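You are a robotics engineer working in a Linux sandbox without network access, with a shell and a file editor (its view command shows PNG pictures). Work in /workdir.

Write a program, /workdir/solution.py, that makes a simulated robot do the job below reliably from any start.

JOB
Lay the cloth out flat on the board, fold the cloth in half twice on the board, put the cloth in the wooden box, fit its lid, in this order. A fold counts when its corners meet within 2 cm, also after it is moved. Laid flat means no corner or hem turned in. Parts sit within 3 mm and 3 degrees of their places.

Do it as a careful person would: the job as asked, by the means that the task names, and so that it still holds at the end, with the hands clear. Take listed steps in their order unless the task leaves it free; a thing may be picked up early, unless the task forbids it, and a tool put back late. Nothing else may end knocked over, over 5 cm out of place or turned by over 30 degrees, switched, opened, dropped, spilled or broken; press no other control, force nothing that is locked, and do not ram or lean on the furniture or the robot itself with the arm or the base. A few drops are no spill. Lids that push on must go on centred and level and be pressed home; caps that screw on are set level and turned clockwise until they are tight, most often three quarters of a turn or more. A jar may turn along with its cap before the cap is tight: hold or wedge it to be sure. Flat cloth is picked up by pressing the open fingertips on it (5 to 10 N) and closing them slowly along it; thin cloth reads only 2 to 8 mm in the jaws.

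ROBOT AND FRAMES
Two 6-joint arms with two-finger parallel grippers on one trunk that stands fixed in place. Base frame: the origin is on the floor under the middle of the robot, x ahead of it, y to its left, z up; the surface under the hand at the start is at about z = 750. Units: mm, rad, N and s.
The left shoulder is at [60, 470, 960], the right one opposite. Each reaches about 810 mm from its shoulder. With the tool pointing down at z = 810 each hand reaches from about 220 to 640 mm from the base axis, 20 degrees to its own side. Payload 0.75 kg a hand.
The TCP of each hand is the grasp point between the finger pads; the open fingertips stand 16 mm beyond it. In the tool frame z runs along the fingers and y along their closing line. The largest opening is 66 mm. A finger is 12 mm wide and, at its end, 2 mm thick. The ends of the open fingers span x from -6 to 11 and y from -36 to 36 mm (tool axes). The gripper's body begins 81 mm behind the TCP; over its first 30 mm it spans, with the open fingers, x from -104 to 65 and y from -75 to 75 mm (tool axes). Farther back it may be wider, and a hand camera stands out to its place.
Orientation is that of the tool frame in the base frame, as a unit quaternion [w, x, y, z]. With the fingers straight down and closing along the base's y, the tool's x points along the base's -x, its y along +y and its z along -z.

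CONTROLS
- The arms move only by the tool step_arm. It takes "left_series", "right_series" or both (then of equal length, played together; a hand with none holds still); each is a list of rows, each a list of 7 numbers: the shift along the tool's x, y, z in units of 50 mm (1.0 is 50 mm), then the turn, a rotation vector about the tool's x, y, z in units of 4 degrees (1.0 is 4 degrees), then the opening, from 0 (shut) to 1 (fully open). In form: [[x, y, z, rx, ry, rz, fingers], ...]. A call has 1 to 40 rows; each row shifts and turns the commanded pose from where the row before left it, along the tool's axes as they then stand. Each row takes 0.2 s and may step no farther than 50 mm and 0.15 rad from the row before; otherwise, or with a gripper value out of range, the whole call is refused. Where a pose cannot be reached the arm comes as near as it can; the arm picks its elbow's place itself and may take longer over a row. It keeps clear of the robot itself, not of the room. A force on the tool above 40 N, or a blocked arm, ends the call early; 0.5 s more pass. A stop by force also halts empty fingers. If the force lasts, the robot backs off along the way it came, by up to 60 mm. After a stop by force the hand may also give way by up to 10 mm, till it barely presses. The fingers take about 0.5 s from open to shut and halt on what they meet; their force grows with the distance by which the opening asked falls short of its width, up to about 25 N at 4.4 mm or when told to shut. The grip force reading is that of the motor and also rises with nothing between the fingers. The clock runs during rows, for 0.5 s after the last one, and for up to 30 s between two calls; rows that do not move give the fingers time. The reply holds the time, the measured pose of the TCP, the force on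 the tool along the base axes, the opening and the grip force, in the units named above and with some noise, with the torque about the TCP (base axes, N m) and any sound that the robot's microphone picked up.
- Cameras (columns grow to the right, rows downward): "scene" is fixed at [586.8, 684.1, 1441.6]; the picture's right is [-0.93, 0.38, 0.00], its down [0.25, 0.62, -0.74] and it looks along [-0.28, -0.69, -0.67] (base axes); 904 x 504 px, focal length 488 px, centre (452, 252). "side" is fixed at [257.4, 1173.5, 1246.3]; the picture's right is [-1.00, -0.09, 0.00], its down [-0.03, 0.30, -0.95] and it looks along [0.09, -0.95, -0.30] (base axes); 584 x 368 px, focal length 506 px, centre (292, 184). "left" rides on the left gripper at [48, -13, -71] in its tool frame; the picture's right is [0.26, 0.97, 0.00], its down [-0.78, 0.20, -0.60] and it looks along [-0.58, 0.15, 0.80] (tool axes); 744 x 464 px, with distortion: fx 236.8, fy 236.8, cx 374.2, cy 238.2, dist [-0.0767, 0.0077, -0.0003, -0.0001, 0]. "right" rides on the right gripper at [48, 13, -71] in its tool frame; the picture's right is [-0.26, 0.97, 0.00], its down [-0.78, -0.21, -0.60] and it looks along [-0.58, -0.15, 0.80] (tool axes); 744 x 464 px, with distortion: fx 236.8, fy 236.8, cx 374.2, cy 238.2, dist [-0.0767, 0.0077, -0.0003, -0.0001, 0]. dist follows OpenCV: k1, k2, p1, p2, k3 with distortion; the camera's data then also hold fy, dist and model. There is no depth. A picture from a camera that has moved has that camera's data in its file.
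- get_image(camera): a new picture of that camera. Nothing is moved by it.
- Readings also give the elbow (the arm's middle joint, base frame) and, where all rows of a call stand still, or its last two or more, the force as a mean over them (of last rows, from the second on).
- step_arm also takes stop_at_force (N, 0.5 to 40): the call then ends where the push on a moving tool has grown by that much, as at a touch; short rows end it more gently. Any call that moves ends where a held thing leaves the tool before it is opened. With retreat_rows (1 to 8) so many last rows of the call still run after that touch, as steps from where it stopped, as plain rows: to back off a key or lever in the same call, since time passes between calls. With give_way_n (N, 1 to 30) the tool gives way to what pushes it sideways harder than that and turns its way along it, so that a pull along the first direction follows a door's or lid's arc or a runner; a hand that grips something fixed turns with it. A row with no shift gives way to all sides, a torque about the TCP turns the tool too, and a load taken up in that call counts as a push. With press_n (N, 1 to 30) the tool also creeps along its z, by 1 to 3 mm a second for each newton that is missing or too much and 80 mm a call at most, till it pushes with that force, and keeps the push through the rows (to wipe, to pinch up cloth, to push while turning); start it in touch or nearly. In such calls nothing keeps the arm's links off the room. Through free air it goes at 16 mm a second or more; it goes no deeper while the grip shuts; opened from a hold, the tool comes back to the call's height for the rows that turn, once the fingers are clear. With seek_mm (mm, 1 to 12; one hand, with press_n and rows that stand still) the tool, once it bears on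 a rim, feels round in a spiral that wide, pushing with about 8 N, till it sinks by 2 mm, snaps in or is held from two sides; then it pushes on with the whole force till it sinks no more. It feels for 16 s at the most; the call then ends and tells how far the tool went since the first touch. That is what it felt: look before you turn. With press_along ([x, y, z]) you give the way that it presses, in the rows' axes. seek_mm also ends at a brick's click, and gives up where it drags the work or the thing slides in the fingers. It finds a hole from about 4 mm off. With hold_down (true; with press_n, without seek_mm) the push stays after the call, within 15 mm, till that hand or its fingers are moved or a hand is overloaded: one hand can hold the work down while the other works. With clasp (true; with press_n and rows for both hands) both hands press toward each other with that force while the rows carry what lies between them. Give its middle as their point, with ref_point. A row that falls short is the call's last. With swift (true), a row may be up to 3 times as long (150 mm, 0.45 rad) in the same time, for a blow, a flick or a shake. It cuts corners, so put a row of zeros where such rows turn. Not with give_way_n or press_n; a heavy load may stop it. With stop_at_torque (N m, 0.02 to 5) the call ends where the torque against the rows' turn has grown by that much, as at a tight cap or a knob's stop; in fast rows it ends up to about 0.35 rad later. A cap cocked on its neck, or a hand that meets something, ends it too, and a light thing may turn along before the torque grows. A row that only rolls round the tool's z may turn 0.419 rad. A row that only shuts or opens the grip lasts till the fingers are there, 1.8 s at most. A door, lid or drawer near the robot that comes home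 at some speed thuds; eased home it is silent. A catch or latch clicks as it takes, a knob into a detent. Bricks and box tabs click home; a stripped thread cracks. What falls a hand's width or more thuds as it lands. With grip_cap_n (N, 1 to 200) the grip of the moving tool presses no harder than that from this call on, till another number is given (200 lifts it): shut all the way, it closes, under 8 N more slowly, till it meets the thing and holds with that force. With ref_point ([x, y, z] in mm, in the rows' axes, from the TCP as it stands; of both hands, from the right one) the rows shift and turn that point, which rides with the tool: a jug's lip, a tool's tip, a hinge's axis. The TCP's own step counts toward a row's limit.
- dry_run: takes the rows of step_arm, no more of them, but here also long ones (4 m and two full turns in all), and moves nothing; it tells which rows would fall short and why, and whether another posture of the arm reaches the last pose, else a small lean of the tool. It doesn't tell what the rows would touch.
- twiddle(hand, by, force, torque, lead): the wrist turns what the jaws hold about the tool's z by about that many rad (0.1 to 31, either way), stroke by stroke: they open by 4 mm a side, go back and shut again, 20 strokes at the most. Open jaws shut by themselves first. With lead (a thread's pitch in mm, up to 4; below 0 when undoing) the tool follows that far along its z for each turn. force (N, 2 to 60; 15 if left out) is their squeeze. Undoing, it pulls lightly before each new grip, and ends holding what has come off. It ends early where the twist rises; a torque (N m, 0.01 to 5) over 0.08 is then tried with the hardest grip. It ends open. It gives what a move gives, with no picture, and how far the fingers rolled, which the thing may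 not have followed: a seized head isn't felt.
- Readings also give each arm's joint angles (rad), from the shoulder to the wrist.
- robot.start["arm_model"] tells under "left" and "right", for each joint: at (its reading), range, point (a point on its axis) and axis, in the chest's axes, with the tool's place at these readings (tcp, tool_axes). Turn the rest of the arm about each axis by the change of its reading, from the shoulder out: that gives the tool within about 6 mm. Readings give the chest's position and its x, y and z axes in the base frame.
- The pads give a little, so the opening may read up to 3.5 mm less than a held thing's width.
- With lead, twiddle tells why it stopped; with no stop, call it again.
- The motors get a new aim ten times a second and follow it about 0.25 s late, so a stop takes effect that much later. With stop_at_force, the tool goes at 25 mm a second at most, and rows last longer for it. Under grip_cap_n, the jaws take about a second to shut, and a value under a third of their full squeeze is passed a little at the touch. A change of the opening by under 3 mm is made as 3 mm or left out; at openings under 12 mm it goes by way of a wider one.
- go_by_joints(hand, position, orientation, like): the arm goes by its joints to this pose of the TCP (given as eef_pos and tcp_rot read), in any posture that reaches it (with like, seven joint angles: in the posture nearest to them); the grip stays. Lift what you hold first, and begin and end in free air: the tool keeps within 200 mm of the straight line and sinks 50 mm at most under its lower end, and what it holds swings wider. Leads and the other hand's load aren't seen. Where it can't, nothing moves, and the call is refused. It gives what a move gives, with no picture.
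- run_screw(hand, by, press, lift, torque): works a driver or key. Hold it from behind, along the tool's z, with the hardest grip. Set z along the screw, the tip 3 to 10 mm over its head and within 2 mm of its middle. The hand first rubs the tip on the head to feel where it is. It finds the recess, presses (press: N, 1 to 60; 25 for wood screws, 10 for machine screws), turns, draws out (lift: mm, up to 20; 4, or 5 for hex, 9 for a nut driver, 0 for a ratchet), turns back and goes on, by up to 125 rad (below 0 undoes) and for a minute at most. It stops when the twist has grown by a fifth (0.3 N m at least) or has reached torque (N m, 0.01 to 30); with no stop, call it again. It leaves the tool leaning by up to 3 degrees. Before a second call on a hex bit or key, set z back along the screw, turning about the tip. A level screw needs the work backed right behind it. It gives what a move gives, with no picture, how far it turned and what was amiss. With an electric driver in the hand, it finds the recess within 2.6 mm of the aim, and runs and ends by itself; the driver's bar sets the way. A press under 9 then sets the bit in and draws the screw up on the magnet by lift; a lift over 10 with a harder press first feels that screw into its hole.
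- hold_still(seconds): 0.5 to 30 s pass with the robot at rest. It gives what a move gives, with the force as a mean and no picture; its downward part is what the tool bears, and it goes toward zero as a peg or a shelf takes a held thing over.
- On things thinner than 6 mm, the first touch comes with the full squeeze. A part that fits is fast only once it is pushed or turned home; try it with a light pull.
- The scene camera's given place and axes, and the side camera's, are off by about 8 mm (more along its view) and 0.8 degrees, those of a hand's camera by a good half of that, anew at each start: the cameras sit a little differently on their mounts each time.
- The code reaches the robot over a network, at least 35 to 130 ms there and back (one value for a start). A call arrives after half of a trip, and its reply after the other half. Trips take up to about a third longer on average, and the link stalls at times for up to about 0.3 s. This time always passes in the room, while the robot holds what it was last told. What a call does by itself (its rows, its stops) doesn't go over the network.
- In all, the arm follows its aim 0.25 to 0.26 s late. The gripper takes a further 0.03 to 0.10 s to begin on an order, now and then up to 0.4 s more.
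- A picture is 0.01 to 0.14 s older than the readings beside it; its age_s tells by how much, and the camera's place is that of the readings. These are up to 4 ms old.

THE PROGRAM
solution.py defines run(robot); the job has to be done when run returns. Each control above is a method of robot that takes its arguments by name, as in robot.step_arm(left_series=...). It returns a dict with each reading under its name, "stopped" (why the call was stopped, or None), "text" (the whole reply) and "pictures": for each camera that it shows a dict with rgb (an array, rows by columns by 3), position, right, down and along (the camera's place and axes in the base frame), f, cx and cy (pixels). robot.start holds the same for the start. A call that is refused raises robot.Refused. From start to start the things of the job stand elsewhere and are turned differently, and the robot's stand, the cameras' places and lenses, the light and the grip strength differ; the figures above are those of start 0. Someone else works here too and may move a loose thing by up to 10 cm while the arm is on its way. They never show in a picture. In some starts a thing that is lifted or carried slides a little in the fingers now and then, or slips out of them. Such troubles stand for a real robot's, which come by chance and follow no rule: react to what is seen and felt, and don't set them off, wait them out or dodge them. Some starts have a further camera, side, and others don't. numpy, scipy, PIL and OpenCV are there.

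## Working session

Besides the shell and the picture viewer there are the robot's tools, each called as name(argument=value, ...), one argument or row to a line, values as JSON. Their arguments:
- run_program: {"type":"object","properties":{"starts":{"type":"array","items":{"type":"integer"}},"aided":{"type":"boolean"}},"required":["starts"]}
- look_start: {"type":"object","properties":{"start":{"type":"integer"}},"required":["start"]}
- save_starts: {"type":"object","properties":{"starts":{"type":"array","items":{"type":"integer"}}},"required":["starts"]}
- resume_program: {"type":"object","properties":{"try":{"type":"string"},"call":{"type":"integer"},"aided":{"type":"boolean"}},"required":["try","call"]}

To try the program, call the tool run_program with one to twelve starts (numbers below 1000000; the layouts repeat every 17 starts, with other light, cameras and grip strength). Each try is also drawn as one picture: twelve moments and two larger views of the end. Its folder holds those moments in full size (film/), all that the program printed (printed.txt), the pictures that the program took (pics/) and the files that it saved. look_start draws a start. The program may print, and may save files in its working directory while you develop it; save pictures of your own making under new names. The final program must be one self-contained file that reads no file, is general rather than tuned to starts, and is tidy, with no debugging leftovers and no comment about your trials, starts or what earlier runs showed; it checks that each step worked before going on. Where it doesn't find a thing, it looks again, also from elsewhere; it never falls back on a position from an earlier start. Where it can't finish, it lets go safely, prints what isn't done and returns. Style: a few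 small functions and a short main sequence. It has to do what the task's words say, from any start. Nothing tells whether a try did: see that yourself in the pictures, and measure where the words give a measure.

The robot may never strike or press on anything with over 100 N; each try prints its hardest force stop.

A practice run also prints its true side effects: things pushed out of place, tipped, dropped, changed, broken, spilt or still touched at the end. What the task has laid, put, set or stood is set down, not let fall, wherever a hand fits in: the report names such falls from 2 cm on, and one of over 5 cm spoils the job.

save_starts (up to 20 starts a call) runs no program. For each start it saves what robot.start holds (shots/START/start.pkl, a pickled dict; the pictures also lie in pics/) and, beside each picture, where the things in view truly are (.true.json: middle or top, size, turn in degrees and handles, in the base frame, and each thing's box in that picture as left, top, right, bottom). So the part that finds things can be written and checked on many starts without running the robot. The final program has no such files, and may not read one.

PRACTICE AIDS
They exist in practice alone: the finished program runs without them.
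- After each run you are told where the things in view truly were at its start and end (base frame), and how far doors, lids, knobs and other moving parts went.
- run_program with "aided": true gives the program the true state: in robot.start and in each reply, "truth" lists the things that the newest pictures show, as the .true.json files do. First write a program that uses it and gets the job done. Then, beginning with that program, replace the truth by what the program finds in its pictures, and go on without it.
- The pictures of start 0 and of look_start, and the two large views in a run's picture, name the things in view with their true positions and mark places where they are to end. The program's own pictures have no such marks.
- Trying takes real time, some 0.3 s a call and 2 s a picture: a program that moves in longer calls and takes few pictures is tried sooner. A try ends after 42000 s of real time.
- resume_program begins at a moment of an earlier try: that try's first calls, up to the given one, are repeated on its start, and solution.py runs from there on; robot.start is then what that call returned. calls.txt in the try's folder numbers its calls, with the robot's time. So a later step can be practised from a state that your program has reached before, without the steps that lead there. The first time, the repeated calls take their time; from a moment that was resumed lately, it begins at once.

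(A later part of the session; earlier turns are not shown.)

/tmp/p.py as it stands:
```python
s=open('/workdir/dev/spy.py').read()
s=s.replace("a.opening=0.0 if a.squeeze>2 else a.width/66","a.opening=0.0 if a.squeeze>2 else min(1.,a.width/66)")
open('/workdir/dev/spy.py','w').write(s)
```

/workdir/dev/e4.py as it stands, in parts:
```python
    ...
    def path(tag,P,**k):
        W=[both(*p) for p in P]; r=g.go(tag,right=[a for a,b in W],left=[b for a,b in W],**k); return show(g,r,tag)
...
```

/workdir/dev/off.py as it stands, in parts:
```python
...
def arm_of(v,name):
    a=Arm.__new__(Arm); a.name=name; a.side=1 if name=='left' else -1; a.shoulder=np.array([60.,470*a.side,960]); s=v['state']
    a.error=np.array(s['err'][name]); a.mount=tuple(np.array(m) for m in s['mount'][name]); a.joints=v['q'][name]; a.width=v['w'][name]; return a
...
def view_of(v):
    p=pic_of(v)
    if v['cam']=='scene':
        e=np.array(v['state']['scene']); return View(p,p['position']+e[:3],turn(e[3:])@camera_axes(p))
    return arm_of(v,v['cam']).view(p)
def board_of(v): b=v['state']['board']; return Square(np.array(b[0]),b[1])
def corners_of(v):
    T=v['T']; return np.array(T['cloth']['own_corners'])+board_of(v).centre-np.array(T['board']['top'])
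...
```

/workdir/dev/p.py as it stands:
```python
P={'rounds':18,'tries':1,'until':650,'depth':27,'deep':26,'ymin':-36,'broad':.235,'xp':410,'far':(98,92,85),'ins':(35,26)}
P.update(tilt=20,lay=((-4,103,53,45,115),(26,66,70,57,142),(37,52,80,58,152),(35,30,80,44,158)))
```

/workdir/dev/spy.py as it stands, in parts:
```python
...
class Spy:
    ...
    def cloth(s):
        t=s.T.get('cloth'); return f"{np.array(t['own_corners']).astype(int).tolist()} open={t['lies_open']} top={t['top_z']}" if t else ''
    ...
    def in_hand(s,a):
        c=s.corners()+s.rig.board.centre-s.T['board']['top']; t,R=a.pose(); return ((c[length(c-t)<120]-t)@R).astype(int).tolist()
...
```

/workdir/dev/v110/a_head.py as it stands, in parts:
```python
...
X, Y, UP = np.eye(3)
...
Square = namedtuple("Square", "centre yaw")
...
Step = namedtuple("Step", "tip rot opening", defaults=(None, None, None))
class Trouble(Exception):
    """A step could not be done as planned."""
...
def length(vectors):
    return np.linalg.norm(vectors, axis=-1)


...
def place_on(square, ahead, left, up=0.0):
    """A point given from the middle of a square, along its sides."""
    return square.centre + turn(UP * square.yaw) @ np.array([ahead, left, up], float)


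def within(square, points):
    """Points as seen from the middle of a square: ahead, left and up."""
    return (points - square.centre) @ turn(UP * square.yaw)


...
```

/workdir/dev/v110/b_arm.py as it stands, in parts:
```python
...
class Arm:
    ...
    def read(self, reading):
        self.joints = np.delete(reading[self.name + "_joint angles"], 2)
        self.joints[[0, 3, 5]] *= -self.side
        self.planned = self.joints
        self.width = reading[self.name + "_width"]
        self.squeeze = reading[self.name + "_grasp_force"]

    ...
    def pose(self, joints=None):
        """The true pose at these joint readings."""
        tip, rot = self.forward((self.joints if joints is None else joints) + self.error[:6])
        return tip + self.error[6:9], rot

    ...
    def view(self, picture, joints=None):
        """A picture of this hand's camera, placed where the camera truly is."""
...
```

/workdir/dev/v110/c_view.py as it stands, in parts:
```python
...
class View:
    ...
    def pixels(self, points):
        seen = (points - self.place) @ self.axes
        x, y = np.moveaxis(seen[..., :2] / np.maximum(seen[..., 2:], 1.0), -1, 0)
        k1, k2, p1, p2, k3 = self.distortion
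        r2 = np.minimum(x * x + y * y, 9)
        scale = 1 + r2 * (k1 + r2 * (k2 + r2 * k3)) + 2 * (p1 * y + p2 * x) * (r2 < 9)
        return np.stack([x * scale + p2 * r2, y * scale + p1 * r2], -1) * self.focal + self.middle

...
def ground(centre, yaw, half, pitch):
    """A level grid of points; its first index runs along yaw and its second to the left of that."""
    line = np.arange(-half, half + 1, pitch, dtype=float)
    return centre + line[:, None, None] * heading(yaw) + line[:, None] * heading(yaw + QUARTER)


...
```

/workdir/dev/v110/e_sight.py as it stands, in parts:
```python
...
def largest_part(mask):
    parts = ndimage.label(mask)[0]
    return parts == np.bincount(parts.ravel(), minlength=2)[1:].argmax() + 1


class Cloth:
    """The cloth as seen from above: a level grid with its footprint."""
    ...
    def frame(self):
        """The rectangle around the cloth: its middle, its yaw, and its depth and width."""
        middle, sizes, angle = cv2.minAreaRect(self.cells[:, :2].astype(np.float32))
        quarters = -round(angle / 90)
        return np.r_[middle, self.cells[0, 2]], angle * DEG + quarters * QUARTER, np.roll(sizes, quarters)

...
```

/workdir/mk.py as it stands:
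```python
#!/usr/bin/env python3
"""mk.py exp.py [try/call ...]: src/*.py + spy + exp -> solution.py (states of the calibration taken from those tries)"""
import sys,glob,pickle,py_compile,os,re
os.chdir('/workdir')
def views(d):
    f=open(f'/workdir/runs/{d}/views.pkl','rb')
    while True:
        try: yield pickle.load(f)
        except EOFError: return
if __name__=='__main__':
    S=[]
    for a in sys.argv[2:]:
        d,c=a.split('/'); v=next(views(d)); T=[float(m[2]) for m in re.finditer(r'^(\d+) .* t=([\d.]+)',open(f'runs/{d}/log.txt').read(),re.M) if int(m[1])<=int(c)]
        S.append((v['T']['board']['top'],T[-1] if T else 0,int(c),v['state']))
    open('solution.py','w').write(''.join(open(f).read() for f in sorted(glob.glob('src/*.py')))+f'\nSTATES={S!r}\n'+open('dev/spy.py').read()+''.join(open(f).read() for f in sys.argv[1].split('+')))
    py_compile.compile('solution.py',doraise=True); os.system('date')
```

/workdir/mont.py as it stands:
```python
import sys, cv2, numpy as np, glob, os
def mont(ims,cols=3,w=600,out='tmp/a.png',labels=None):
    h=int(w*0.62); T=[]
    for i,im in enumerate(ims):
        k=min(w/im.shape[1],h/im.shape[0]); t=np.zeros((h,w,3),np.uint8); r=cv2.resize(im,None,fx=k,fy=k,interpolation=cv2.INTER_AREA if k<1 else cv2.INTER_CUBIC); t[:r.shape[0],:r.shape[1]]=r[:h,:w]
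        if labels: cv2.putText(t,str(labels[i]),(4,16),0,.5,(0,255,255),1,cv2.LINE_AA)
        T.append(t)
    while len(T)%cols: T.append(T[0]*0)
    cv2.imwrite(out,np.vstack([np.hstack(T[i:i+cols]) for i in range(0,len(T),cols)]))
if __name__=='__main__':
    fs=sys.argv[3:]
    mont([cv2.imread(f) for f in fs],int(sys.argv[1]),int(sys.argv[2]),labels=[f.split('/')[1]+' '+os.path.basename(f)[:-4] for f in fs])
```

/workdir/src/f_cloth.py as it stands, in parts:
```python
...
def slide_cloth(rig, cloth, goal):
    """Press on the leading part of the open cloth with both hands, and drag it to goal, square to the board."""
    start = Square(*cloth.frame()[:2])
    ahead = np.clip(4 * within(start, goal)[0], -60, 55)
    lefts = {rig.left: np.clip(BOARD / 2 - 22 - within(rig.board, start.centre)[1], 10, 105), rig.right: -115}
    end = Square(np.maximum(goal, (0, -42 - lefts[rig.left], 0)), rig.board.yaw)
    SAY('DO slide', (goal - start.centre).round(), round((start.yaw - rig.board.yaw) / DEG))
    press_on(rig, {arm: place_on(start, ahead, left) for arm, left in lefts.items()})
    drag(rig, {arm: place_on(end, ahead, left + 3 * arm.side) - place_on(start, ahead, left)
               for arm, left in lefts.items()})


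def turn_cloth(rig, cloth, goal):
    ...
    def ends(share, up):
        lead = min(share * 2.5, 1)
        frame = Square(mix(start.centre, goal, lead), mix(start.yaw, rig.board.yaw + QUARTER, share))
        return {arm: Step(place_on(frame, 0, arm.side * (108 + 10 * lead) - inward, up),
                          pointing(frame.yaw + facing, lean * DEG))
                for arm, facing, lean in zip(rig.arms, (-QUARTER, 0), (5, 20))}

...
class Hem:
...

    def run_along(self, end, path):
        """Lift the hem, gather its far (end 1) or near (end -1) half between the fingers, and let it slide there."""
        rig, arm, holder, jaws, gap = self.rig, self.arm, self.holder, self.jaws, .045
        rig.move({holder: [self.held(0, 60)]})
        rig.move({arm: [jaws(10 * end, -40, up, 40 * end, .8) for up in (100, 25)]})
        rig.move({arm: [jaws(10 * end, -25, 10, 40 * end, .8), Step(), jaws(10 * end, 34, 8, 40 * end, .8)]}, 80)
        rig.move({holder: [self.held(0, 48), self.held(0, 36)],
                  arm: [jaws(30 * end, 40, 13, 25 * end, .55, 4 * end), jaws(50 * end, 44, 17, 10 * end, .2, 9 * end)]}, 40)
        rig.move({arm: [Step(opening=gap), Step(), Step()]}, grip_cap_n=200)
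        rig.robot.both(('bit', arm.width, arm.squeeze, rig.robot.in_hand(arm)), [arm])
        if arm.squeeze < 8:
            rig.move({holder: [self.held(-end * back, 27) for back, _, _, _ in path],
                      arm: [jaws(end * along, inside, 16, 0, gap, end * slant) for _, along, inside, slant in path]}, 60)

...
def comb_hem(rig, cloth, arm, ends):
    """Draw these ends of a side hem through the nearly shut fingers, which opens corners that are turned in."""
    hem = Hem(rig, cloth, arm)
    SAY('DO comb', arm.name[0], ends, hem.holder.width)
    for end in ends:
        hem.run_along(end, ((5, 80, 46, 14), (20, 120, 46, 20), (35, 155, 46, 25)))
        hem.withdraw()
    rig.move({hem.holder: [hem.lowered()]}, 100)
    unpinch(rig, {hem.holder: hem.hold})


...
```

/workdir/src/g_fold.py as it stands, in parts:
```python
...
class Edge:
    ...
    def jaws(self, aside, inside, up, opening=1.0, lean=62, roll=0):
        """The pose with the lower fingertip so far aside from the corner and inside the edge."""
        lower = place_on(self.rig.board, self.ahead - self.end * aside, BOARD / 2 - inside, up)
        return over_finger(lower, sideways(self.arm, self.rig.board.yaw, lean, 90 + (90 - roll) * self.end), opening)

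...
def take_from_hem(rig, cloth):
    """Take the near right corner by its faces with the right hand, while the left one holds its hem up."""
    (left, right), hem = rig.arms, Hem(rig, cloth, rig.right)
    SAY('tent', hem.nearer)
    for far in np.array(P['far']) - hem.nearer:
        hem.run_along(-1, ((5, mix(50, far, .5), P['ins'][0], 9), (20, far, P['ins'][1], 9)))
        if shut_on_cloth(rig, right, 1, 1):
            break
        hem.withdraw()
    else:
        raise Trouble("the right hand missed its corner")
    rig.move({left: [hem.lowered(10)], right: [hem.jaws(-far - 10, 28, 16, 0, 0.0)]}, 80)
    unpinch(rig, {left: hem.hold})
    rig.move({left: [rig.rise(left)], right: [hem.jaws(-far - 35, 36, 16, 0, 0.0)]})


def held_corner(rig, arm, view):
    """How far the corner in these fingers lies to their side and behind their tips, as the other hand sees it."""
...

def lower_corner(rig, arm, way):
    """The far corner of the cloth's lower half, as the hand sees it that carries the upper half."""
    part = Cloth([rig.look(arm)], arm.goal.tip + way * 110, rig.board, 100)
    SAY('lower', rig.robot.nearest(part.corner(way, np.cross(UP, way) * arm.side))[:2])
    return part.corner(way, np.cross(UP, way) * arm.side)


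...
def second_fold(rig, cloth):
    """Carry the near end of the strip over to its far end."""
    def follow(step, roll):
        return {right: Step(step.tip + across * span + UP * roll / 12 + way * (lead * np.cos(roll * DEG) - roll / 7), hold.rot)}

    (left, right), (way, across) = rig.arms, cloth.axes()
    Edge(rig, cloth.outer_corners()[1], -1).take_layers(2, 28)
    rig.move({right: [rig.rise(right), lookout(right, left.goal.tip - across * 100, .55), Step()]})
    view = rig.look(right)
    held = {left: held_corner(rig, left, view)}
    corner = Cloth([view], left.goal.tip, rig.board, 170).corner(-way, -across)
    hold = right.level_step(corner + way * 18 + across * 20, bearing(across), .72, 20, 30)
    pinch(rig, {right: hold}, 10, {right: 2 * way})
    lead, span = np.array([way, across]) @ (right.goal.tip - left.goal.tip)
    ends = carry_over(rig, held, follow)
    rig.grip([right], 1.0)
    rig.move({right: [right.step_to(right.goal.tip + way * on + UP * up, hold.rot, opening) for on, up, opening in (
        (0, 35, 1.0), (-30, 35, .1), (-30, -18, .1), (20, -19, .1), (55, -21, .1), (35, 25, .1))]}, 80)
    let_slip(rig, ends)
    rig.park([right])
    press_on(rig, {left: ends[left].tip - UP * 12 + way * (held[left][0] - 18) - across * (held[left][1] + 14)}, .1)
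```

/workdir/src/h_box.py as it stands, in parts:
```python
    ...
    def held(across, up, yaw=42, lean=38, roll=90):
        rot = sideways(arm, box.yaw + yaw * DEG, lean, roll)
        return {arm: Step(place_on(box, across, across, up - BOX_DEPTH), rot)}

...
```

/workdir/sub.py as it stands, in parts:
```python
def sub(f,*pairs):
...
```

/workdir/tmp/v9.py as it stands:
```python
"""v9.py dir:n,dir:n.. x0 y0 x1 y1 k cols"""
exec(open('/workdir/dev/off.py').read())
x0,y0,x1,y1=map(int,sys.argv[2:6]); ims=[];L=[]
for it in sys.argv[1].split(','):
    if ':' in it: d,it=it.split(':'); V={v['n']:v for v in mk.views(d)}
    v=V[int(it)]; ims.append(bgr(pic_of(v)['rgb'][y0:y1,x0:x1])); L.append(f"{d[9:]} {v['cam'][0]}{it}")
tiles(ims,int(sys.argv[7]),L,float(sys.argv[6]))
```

View /workdir/tmp/a.png

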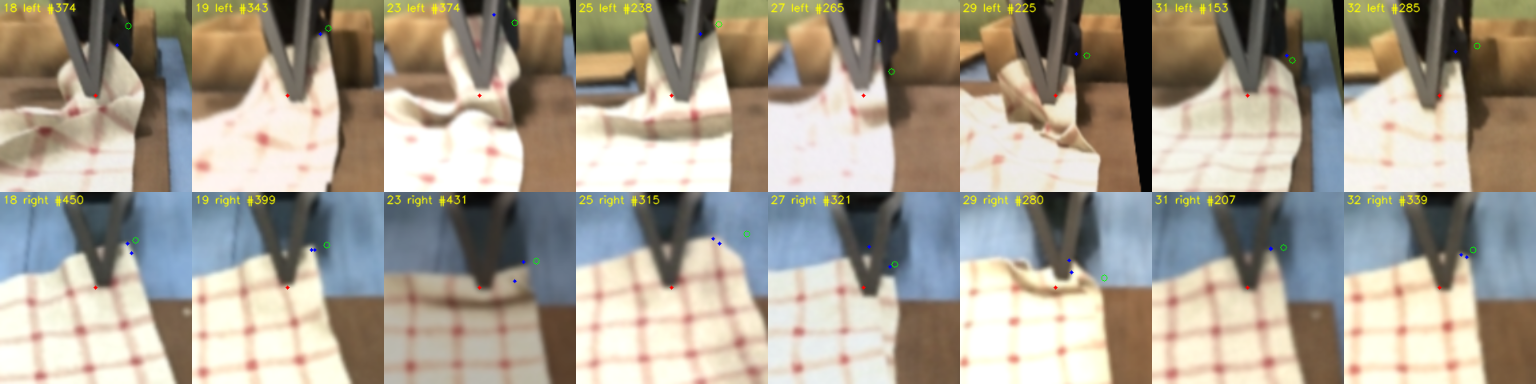

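```bash
cd /workdir && cat > tmp/h1.py <<'E'
"""h1.py RUNS: collect held-corner samples with the effective (aside, ahead) from the landing -> tmp/held.pkl"""
exec(open('/workdir/dev/off.py').read())
import re,os
S=pickle.load(open('tmp/held.pkl','rb')) if os.path.exists('tmp/held.pkl') else {}
for run in sys.argv[1].split(','):
 for d in sorted(glob.glob(f'runs/{run}_*')):
  txt=open(d+'/printed.txt').read(); H={int(m[1]):(int(m[2]),min(int(m[3])-5,-7)) for m in re.finditer(r'#(\d+) .* held (-?\d+) (-?\d+)',txt)}
  if not H: continue
  V=[v for v in mk.views(d[5:]) if v['n'] in H or 'check_fold' in v['where']]
  for i,v in enumerate(V):
    if v['n'] not in H: continue
    u=next((u for u in V[i:] if 'check_fold' in u['where']),None)
    if not u or u['n']-v['n']>60: continue
    arm=arm_of(v,'left' if v['cam']=='right' else 'right'); c=corners_of(v); tip,rot=arm.pose(); m=length(c-tip)<120; e=corners_of(u); B=board_of(v)
    lo=~m&(length(e-e[m].mean(0))<120); off=within(B,e[m].mean(0))-within(B,e[lo].mean(0)); off[1]*=arm.side
    S[d[5:],v['n']]=dict(v=v,kind=arm.name[0]+str(m.sum()),used=H[v['n']],off=off,true=((c[m]-tip)@rot).mean(0))
pickle.dump(S,open('tmp/held.pkl','wb'))
E
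python tmp/h1.py 107,110,111,113; cat > tmp/h2.py <<'E'
exec(open('/workdir/dev/off.py').read())
S=pickle.load(open('tmp/held.pkl','rb'))
def feats(v):
    arm=arm_of(v,'left' if v['cam']=='right' else 'right'); view=view_of(v); tip,rot=arm.pose()
    plane = ground(np.zeros(3), 0, 70, 1)[..., (1, 2, 0)]
    colours = view.colours(view.pixels(tip + plane @ rot.T)); red = colours[..., 0]
    pale = Cloth.pale(view, colours, board_of(v)) & (red > .55 * np.median(red[80:110, 50:90]))
    pale = largest_part(ndimage.binary_fill_holes(ndimage.binary_opening(pale, np.ones((3, 3)))))
    finger = plane[ndimage.binary_closing(pale, np.ones((1, 31))) & ~pale & (length(plane - 4 * X) < 16)]
    end = finger[finger[:, 2] > finger[:, 2].max() - 4].mean(0) - 4 * X if len(finger) > 15 else np.zeros(3)
    c = plane[pale] - end; k=c[(c @ (X - 1.3 * UP)).argmax()]; top=c[c[:,0]>-24,2].min()
    return k[0],c[c[:,2]<12,0].max(),c[c[:,2]<max(top+8,0),0].max(),end[0],k[2],top,end[2]
for kind in ('l1','r1','l2'):
    R=[]
    for k,s in S.items():
        if s['kind']!=kind: continue
        eff=s['used'][0]+s['off'][0],s['used'][1]-s['off'][1]; f=feats(s['v']); R.append([*eff,*f,*s['off'][:2]])
        if kind!='l1': print(kind,k[0][:3],k[0][9:],'off',s['off'][:2].round().astype(int),'eff',np.round(eff).astype(int),'true',s['true'].astype(int),'f',np.round(f).astype(int))
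    R=np.array(R); mad=lambda x:(round(np.median(x),1),round(np.mean(abs(x-np.median(x))),1))
    print(kind,'OFF',mad(R[:,9]),mad(R[:,10]),'const',mad(R[:,0]),mad(R[:,1]))
    print('  aside',[mad(R[:,0]-R[:,j]-w*R[:,5]) for j in (2,3,4) for w in (0,1)],'\n  ahead',[mad(R[:,1]-R[:,j]-w*R[:,8]) for j in (6,7) for w in (0,1)])
E
python tmp/h2.py | sed 's/np.float64//g; s/  */ /g; s/[()]//g'
```

```text
l1 OFF -0.0, 5.6 -1.2, 4.5 const 25.5, 6.2 -8.0, 5.8
 aside [0.6, 5.6, -3.0, 6.4, -1.0, 5.6, -5.9, 5.9, -0.6, 5.6, -4.9, 6.2] 
 ahead [-5.5, 4.6, -9.1, 6.6, -3.7, 4.5, -7.1, 6.6]
r1 107 1 off [-2 6] eff [ 30 -28] true [ 26 -5 -23] f [ 31 32 32 -4 -17 -25 6]
r1 107 10 off [-4 6] eff [ 28 -45] true [ 26 7 -36] f [ 32 33 33 -5 -34 -38 -4]
r1 107 12 off [-18 -5] eff [14 -7] true [ 28 -6 -12] f [ 25 36 32 -9 -7 -20 1]
r1 107 15 off [0 1] eff [ 26 -25] true [ 21 -10 -20] f [ 20 29 29 -9 -19 -24 2]
r1 107 5 off [-3 3] eff [ 26 -46] true [ 18 -1 -44] f [ 26 31 31 -6 -38 -38 1]
r1 107 7 off [-1 -7] eff [ 31 -12] true [ 26 1 -16] f [ 32 33 33 -5 -14 -26 3]
r1 107 8 off [-3 3] eff [ 27 -43] true [ 21 2 -41] f [ 29 30 30 -4 -35 -43 -9]
r1 110 11 off [ 24 -50] eff [ 51 -37] true [ 43 -2 -45] f [ 4 43 43 6 -82 -82 13]
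r1 110 14 off [ 17 -14] eff [49 -3] true [ 39 -23 -10] f [ 25 37 30 1 -12 -19 -5]
r1 110 2 off [ 9 -29] eff [ 45 -39] true [ 53 -12 -42] f [ 35 37 37 1 -63 -65 13]
r1 110 3 off [-2 4] eff [ 44 -13] true [37 -6 -4] f [ 46 46 46 -8 -4 -16 5]
r1 110 5 off [ 7 -1] eff [ 49 -27] true [ 36 -18 -39] f [ 40 43 43 -4 -23 -36 2]
r1 110 6 off [ 7 -21] eff [28 3] true [ 22 -20 1] f [ 16 24 20 -5 -13 -19 -1]
r1 110 7 off [ 7 -7] eff [ 50 -42] true [ 40 -19 -32] f [ 27 53 53 -6 -44 -46 8]
r1 110 9 off [21 -6] eff [ 51 -27] true [ 34 -25 -38] f [ 25 33 33 3 -28 -32 -3]
r1 113 18 off [18 -5] eff [ 41 -47] true [ 16 -2 -36] f [ 13 31 31 4 -46 -47 13]
r1 113 19 off [ 9 -2] eff [ 40 -47] true [ 24 4 -44] f [ 25 34 33 3 -44 -44 1]
r1 113 23 off [14 5] eff [ 35 -60] true [ 10 1 -59] f [ 21 29 29 0 -48 -60 10]
r1 113 25 off [ 7 -1] eff [ 42 -51] true [ 21 7 -45] f [ 28 39 38 4 -47 -47 2]
r1 113 27 off [-19 16] eff [ 2 -33] true [ 11 3 -39] f [ 18 22 20 -5 -12 -25 -8]
r1 113 29 off [2 3] eff [ 25 -32] true [ 15 -2 -30] f [ 21 24 24 -9 -24 -30 4]
r1 113 31 off [ 0 -1] eff [ 33 -24] true [ 28 -10 -29] f [ 25 39 36 -2 -20 -21 -5]
r1 113 32 off [-5 2] eff [ 23 -38] true [ 11 1 -31] f [ 24 30 29 -10 -31 -31 7]
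r1 OFF 1.7, 8.5 -1.0, 8.5 const 32.9, 10.3 -32.8, 13.0
 aside [7.9, 10.8, 10.0, 8.1, -1.5, 6.9, 3.0, 4.7, -1.5, 7.0, 4.0, 4.8] 
 ahead [-3.6, 8.5, -6.0, 8.9, 0.5, 8.9, -2.0, 9.5]
l2 107 1 off [-5 13] eff [ 21 -30] true [ 16 -4 -12] f [ 23 28 27 0 -12 -12 -7]
l2 107 10 off [-65 -47] eff [-41 39] true [16 -3 -3] f [22 26 24 -3 -3 -3 -2]
l2 107 12 off [-5 11] eff [ 21 -24] true [ 22 -5 -12] f [24 28 26 4 -8 -9 -2]
l2 107 15 off [-9 6] eff [ 21 -17] true [ 13 -4 -10] f [23 33 27 -4 -6 -6 -7]
l2 107 5 off [-2 7] eff [ 14 -18] true [ 12 -5 -10] f [14 18 17 2 -6 -6 -4]
l2 107 8 off [4 3] eff [ 34 -18] true [ 24 -1 -16] f [ 27 32 29 3 -10 -11 -3]
l2 110 14 off [-9 27] eff [ 9 -38] true [ 7 -1 -18] f [ 14 21 16 -3 -6 -20 -2]
l2 110 2 off [ 7 -4] eff [38 -3] true [ 20 -1 -13] f [ 29 32 19 -1 1 -22 -4]
l2 110 3 off [-1 12] eff [ 19 -26] true [ 10 -1 -29] f [ 14 22 18 0 -10 -23 2]
l2 110 5 off [-4 -6] eff [ 0 -26] true [ 4 -2 -30] f [-14 16 12 4 -28 -28 -3]
l2 110 6 off [-8 31] eff [ 11 -45] true [ 6 -4 -19] f [ 15 22 18 1 -9 -21 6]
l2 110 7 off [-5 9] eff [ 14 -27] true [ 12 -2 -21] f [ 15 22 20 0 -13 -17 -3]
l2 110 9 off [-6 17] eff [ 12 -32] true [ 9 -3 -24] f [ 15 21 18 -4 -10 -20 -3]
l2 113 18 off [2 8] eff [ 32 -42] true [ 25 1 -28] f [ 21 36 31 3 -29 -29 -3]
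l2 113 19 off [-2 3] eff [ 27 -34] true [ 19 -1 -27] f [ 23 33 30 -5 -26 -26 -4]
l2 113 23 off [-6 15] eff [ 36 -34] true [ 29 -12 -11] f [ 37 45 39 -1 -14 -14 -2]
l2 113 27 off [-1 8] eff [ 22 -25] true [ 12 -1 -22] f [ 20 25 23 1 -12 -26 4]
l2 113 29 off [-22 7] eff [ 9 -14] true [ 11 -2 -15] f [ 36 36 27 1 6 -13 -8]
l2 113 31 off [0 5] eff [ 27 -34] true [ 17 -2 -28] f [ 20 31 29 -2 -24 -24 -1]
l2 113 32 off [1 4] eff [ 26 -31] true [ 18 -2 -22] f [ 20 29 27 -1 -22 -23 -1]
l2 OFF -4.2, 7.1 7.7, 8.7 const 21.0, 10.8 -26.7, 10.7
 aside [-0.3, 8.6, 1.2, 8.4, -6.8, 7.5, -7.0, 7.4, -3.9, 7.5, -2.2, 7.6] 
 ahead [-13.1, 8.8, -10.5, 9.7, -9.8, 8.9, -7.0, 9.1]
```

```bash
cd /workdir && for d in 113_start27 107_start12 113_start18; do grep -E 'lower|laid|check|held' runs/$d/printed.txt | sed -n '2p;4,6p' | sed -E 's/ t=.* real=[0-9]*//; s/array//g; s/ open=.*//; s/\.([],])/\1/g; s/, */,/g; s/[()]//g; s/  */ /g' | cut -c1-230; done; python tmp/v9.py 113_start27:269,270,273,274,279,280 0 0 744 464 .6 3; grep ' pic ' runs/113_start27/log.txt | awk '$1>260&&$1<282{printf "%s%s ",substr($3,1,1),$1}'
```

```text
#265 held 21 -12 [-6. -8] [[11,3,-39]] [[262,156,771],[310,-118,793],[597,-119,756],[565,183,764]]
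#268 lower [-6. -5] [[401,171,857],[430,-137,868],[553,-122,756],[511,177,766]]
#274 'laid',[[-0.8,-5.1,2.2],[-3.3,7.9,3.6]] [1.8,[489,170,768],2.1,[ 520,-105,769]] [[511,176,773],[538,-133,798],[556,-123,756],[509,177,766]]
#280 check 157.5 315.0 [12. 1. 1. -2] 0.51 OFF [24,26] [[530,167,753],[540,-141,764],[557,-123,756],[511,182,756]]
#324 held 32 -7 [-9. 1] [[28,-6,-12]] [[579,-171,762],[280,-154,766],[258,111,773],[564,137,759]]
#330 lower [-5. -4] [[521,-194,762],[418,-158,882],[388,121,853],[513,110,759]]
#339 'laid',[[ 1.7,-1.3,2.3],[2.6,1. ,4.1]] [1.9,[486,109,765],1.9,[ 481,-188,767]] [[533,-197,763],[524,-188,796],[502,111,772],[505,108,759]]
#345 check 157.5 315.0 [ 2. -1. 1. -3] 0.5 OFF [5,21] [[533,-198,761],[515,-195,773],[511,107,756],[507,110,757]]
#374 held 23 -47 [ 4. 13] [[16,-2,-36]] [[259,-188,780],[533,-229,743],[552,84,738],[252,57,763]]
#377 lower [2. 2] [[393,-205,867],[477,-253,743],[505,60,741],[406,54,839]]
#383 'laid',[[2. ,0.8,1.3],[2.3,0.7,2.4]] [1.8,[485,50,761],1.8,[ 462,-198,762]] [[488,-221,787],[479,-254,743],[505,61,741],[506,51,756]]
#390 check 157.5 315.0 [ 1. -11. -9. -1] 0.47 OFF [8,20] [[498,-249,752],[480,-254,743],[505,61,741],[506,53,741]]
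l263 r264 l265 l267 r268 l272 r273 s274 l279 r280 Traceback (most recent call last):
  File "/workdir/tmp/v9.py", line 6, in <module>
    v=V[int(it)]; ims.append(bgr(pic_of(v)['rgb'][y0:y1,x0:x1])); L.append(f"{d[9:]} {v['cam'][0]}{it}")
      ~^^^^^^^^^
KeyError: 269
```

View /workdir/tmp/a.png

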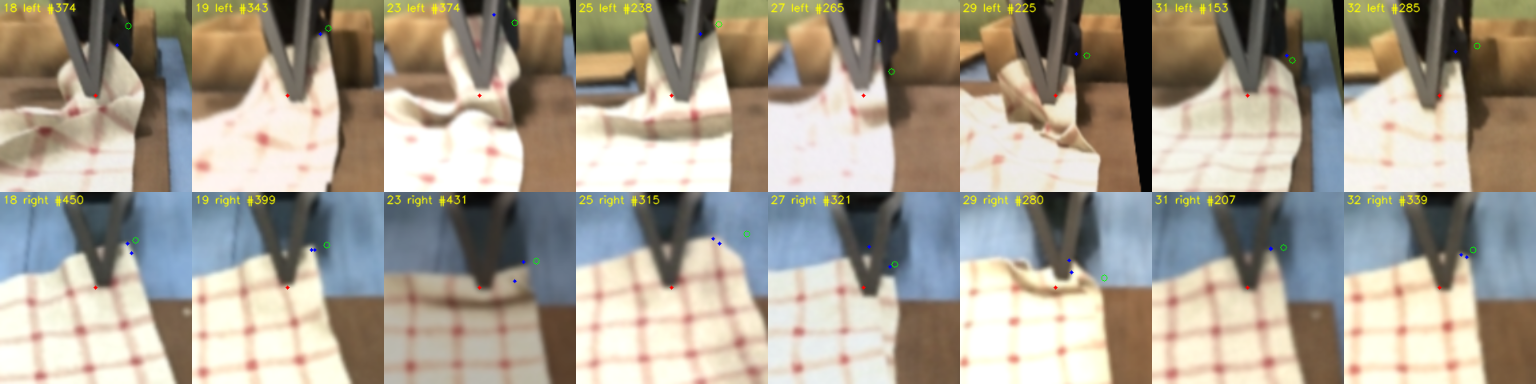

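```bash
cd /workdir && python - <<'E'
from sub import sub
sub('src/g_fold.py',
('    finger = plane[ndimage','def lower_corner'),'''    cells, hidden = plane[pale], ndimage.binary_closing(pale, np.ones((1, 31))) & ~pale
    if (length(cells) < 25).sum() < 100:
        raise Trouble(f"the corner in the {arm.name} hand is not in view")
    hem, finger = cells[cells[:, 0] > -24, 2].min(), plane[hidden & (length(plane - 4 * X) < 16), 2]
    bite = max(np.clip(finger.max() - 2, -6, 6) - hem, 4) if len(finger) > 15 else max(-hem, 4)
    aside = cells[cells[:, 2] < max(hem + 8, 0), 0].max() + bite / 5 - 6
    SAY('held', round(aside), round(2 - bite), rig.robot.in_hand(arm))
    return aside, -bite - 3


''',
'    held = {left: held_corner(rig, left, view)}','    held = {left: np.subtract(held_corner(rig, left, view), (0, 6))}',
'hem.run_along(-1, ((5, mix','hem.run_along(-1, 35, ((5, mix')
sub('src/f_cloth.py','def run_along(self, end, path)','def run_along(self, end, depth, path)',
'jaws(10 * end, 34, 8,','jaws(10 * end, depth - 8, 8,','jaws(30 * end, 40, 13, 25 * end, .55, 4 * end), jaws(50 * end, 44,','jaws(30 * end, depth - 4, 13, 25 * end, .55, 4 * end),\n                        jaws(50 * end, depth,',
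'hem.run_along(end, ((5,','hem.run_along(end, 44, ((5,')
E
sed -i "s/'far':(98,92,85),'ins':(35,26)/'far':(94,90,85),'ins':(33,30)/" dev/p.py
python tmp/y2.py 113 24,20 3.4 12
```

```text
(no output)
```

View /workdir/tmp/a.png

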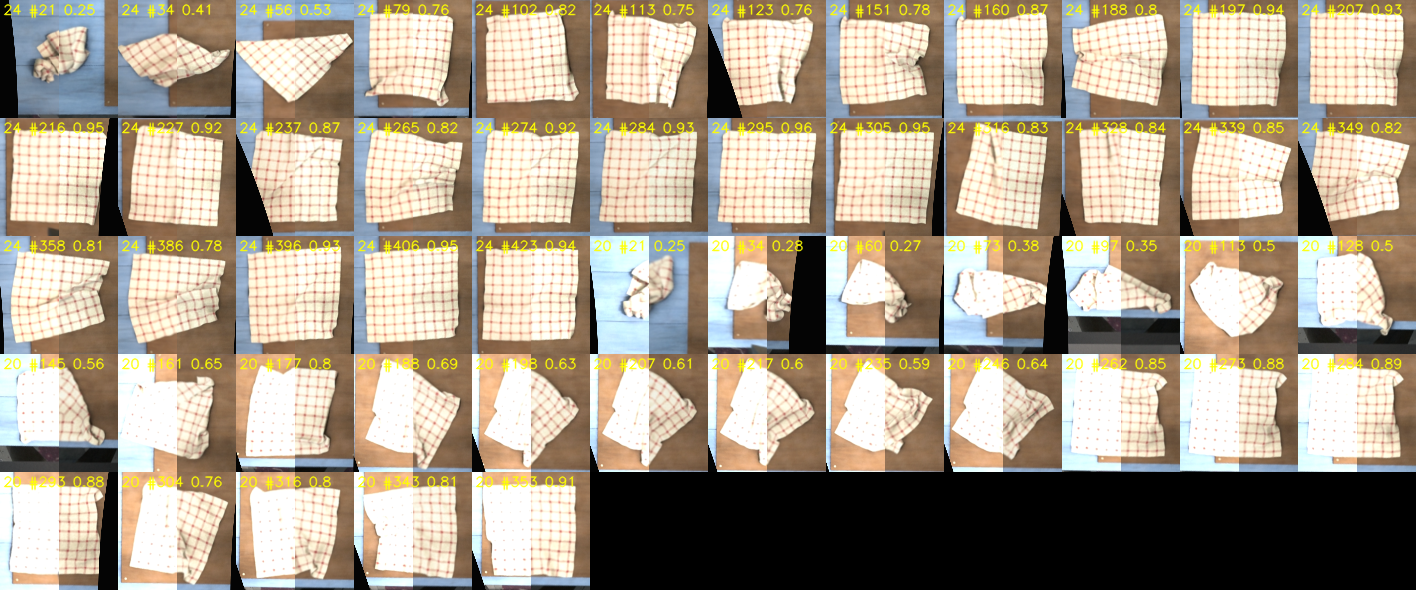

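```bash
cd /workdir && python - <<'E'
from sub import sub
sub('src/f_cloth.py','Step(place_on(frame, 0, arm.side * (108 + 10 * lead) - inward, up),','Step(place_on(frame, arm.side * ahead, arm.side * (108 + 10 * lead) - inward, up),',
'''    start = Square(*cloth.frame()[:2])
    inward =''','''    start, ahead = Square(*cloth.frame()[:2]), max(cloth.frame()[2][0] / 2 - 80, 0)
    inward =''')
E
python tmp/z4.py | grep -E 'UNRE|one|two|three|Err|comb|rot'; python tmp/y2.py 113 17,33 3.2 11; grep -E 'TROUBLE' runs/113_start33/printed.txt | cut -c1-150 | head -3; n=$(grep -m1 TROUBLE runs/113_start33/printed.txt | cut -d' ' -f1 | tr -d '#'); ./lg 113_start33 $((n-4)) $n | cut -c1-200
```

```text
#130 t=337.8 real=1081 TROUBLE [0.0, 65.5] [[561, 170, 750], [565, -66, 750], [580, 202, 756], [277, 191, 760]] open=0.49 top=778.0
#142 t=412.8 real=1134 TROUBLE [0.0, 65.5] [[561, 170, 750], [565, -66, 750], [580, 202, 756], [277, 191, 760]] open=0.49 top=778.0
#153 t=482.9 real=1182 TROUBLE [0.0, 65.5] [[561, 170, 750], [565, -66, 750], [580, 202, 756], [277, 191, 760]] open=0.49 top=778.0
126 spread/shake_out/pinch t=285.1 
 l [310.3 180.7 757.5] e=[0.4 -1.1 0.7] F=[0.0, -0.8, 2.6] w=65.5 g=0.0 lean=6 tilt=-5.1 face=-16
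127 spread/shake_out/pinch/press t=287.3 
 l [310.7 180.9 744.9] e=[0.8 -0.9 -11.9] F=[-2.0, 1.8, 12.9] w=65.5 g=0.0 lean=6 tilt=-5.4 face=-17
128 spread/shake_out/pinch/press t=334.1 
 l [310. 180.3 745.6] e=[-0.7 -0.6 0.7] F=[-0.8, -0.3, 8.1] w=46.0 g=18.3 lean=6 tilt=-5.6 face=-15
129 go_by_joints spread/shake_out/carry/anchor t=335.4 
 l [311.2 182.2 746.3] e=[1.2 1.9 0.6] F=[-1.6, 2.2, 0.0] w=41.3 g=17.1 lean=6 tilt=-5.6 face=-15
130 spread/shake_out/carry t=337.8 stopped in row 4 (left hand): the held thing left the tool; the commanded pose is now the measured one
 l [311.8 178.5 822.3] e=[1.9 -3.3 -257.5] F=[0.9, -2.1, 0.1] w=0.0 g=25.8 lean=6 tilt=-4.4 face=-16
## TROUBLE [0.0, 65.5]
```

View /workdir/tmp/a.png

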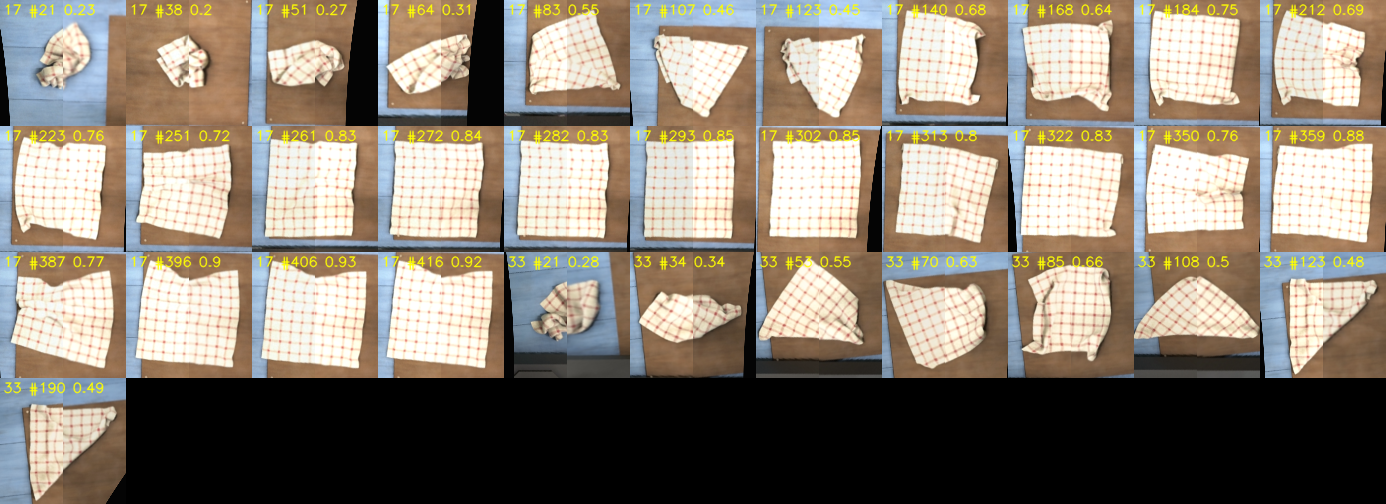

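```bash
cd /workdir && ls src dev | head -80 && wc -l src/*.py && cat mk.py && cat dev/p.py && cat dev/e20.py
```

```text
dev:
air.py
base.py
bk.py
bkv.py
e1.py
e10.py
e11.py
e12.py
e13.py
e14.py
e15.py
e16.py
e17.py
e18.py
e19.py
e2.py
e20.py
e21.py
e22.py
e23.py
e24.py
e25.py
e26.py
e27.py
e28.py
e3.py
e30.py
e31.py
e32.py
e33.py
e34.py
e35.py
e36.py
e37.py
e38.py
e4.py
e40.py
e5.py
e6.py
e7.py
e8.py
e9.py
f1.py
f2.py
f2_tent.py
fake.py
hem.py
kin.py
off.py
old_carryover.py
old_esight.py
old_fcloth.py
old_fcloth2.py
old_fcloth3.py
old_gfold.py
old_gfold2.py
old_gfold3.py
p.py
prim.py
spy.py
v054
v066
v070
v080
v090
v091
v098
v106
v110
vis.py

src:
a_head.py
b_arm.py
c_view.py
d_rig.py
e_sight.py
f_cloth.py
g_fold.py
   87 src/a_head.py
  130 src/b_arm.py
  131 src/c_view.py
  151 src/d_rig.py
  136 src/e_sight.py
  442 src/f_cloth.py
  195 src/g_fold.py
  142 src/h_box.py
   46 src/i_main.py
 1460 total
#!/usr/bin/env python3
"""mk.py exp.py [try/call ...]: src/*.py + spy + exp -> solution.py (states of the calibration taken from those tries)"""
import sys,glob,pickle,py_compile,os,re
os.chdir('/workdir')
def views(d):
    f=open(f'/workdir/runs/{d}/views.pkl','rb')
    while True:
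        try: yield pickle.load(f)
        except EOFError: return
if __name__=='__main__':
    S=[]
    for a in sys.argv[2:]:
        d,c=a.split('/'); v=next(views(d)); T=[float(m[2]) for m in re.finditer(r'^(\d+) .* t=([\d.]+)',open(f'runs/{d}/log.txt').read(),re.M) if int(m[1])<=int(c)]
        S.append((v['T']['board']['top'],T[-1] if T else 0,int(c),v['state']))
    open('solution.py','w').write(''.join(open(f).read() for f in sorted(glob.glob('src/*.py')))+f'\nSTATES={S!r}\n'+open('dev/spy.py').read()+''.join(open(f).read() for f in sys.argv[1].split('+')))
    py_compile.compile('solution.py',doraise=True); os.system('date')
P={'rounds':18,'tries':1,'until':650,'depth':27,'deep':26,'ymin':-36,'broad':.235,'xp':410,'far':(94,90,85),'ins':(33,30)}
P.update(tilt=20,lay=((-4,103,53,45,115),(26,66,70,57,142),(37,52,80,58,152),(35,30,80,44,158)))
def run(robot):
    spy=Spy(robot); rig=attach(spy,Rig(spy))
    try: main(rig)
    except Exception: import traceback; spy.say(traceback.format_exc()[-700:])
    print(' '*3000)
```

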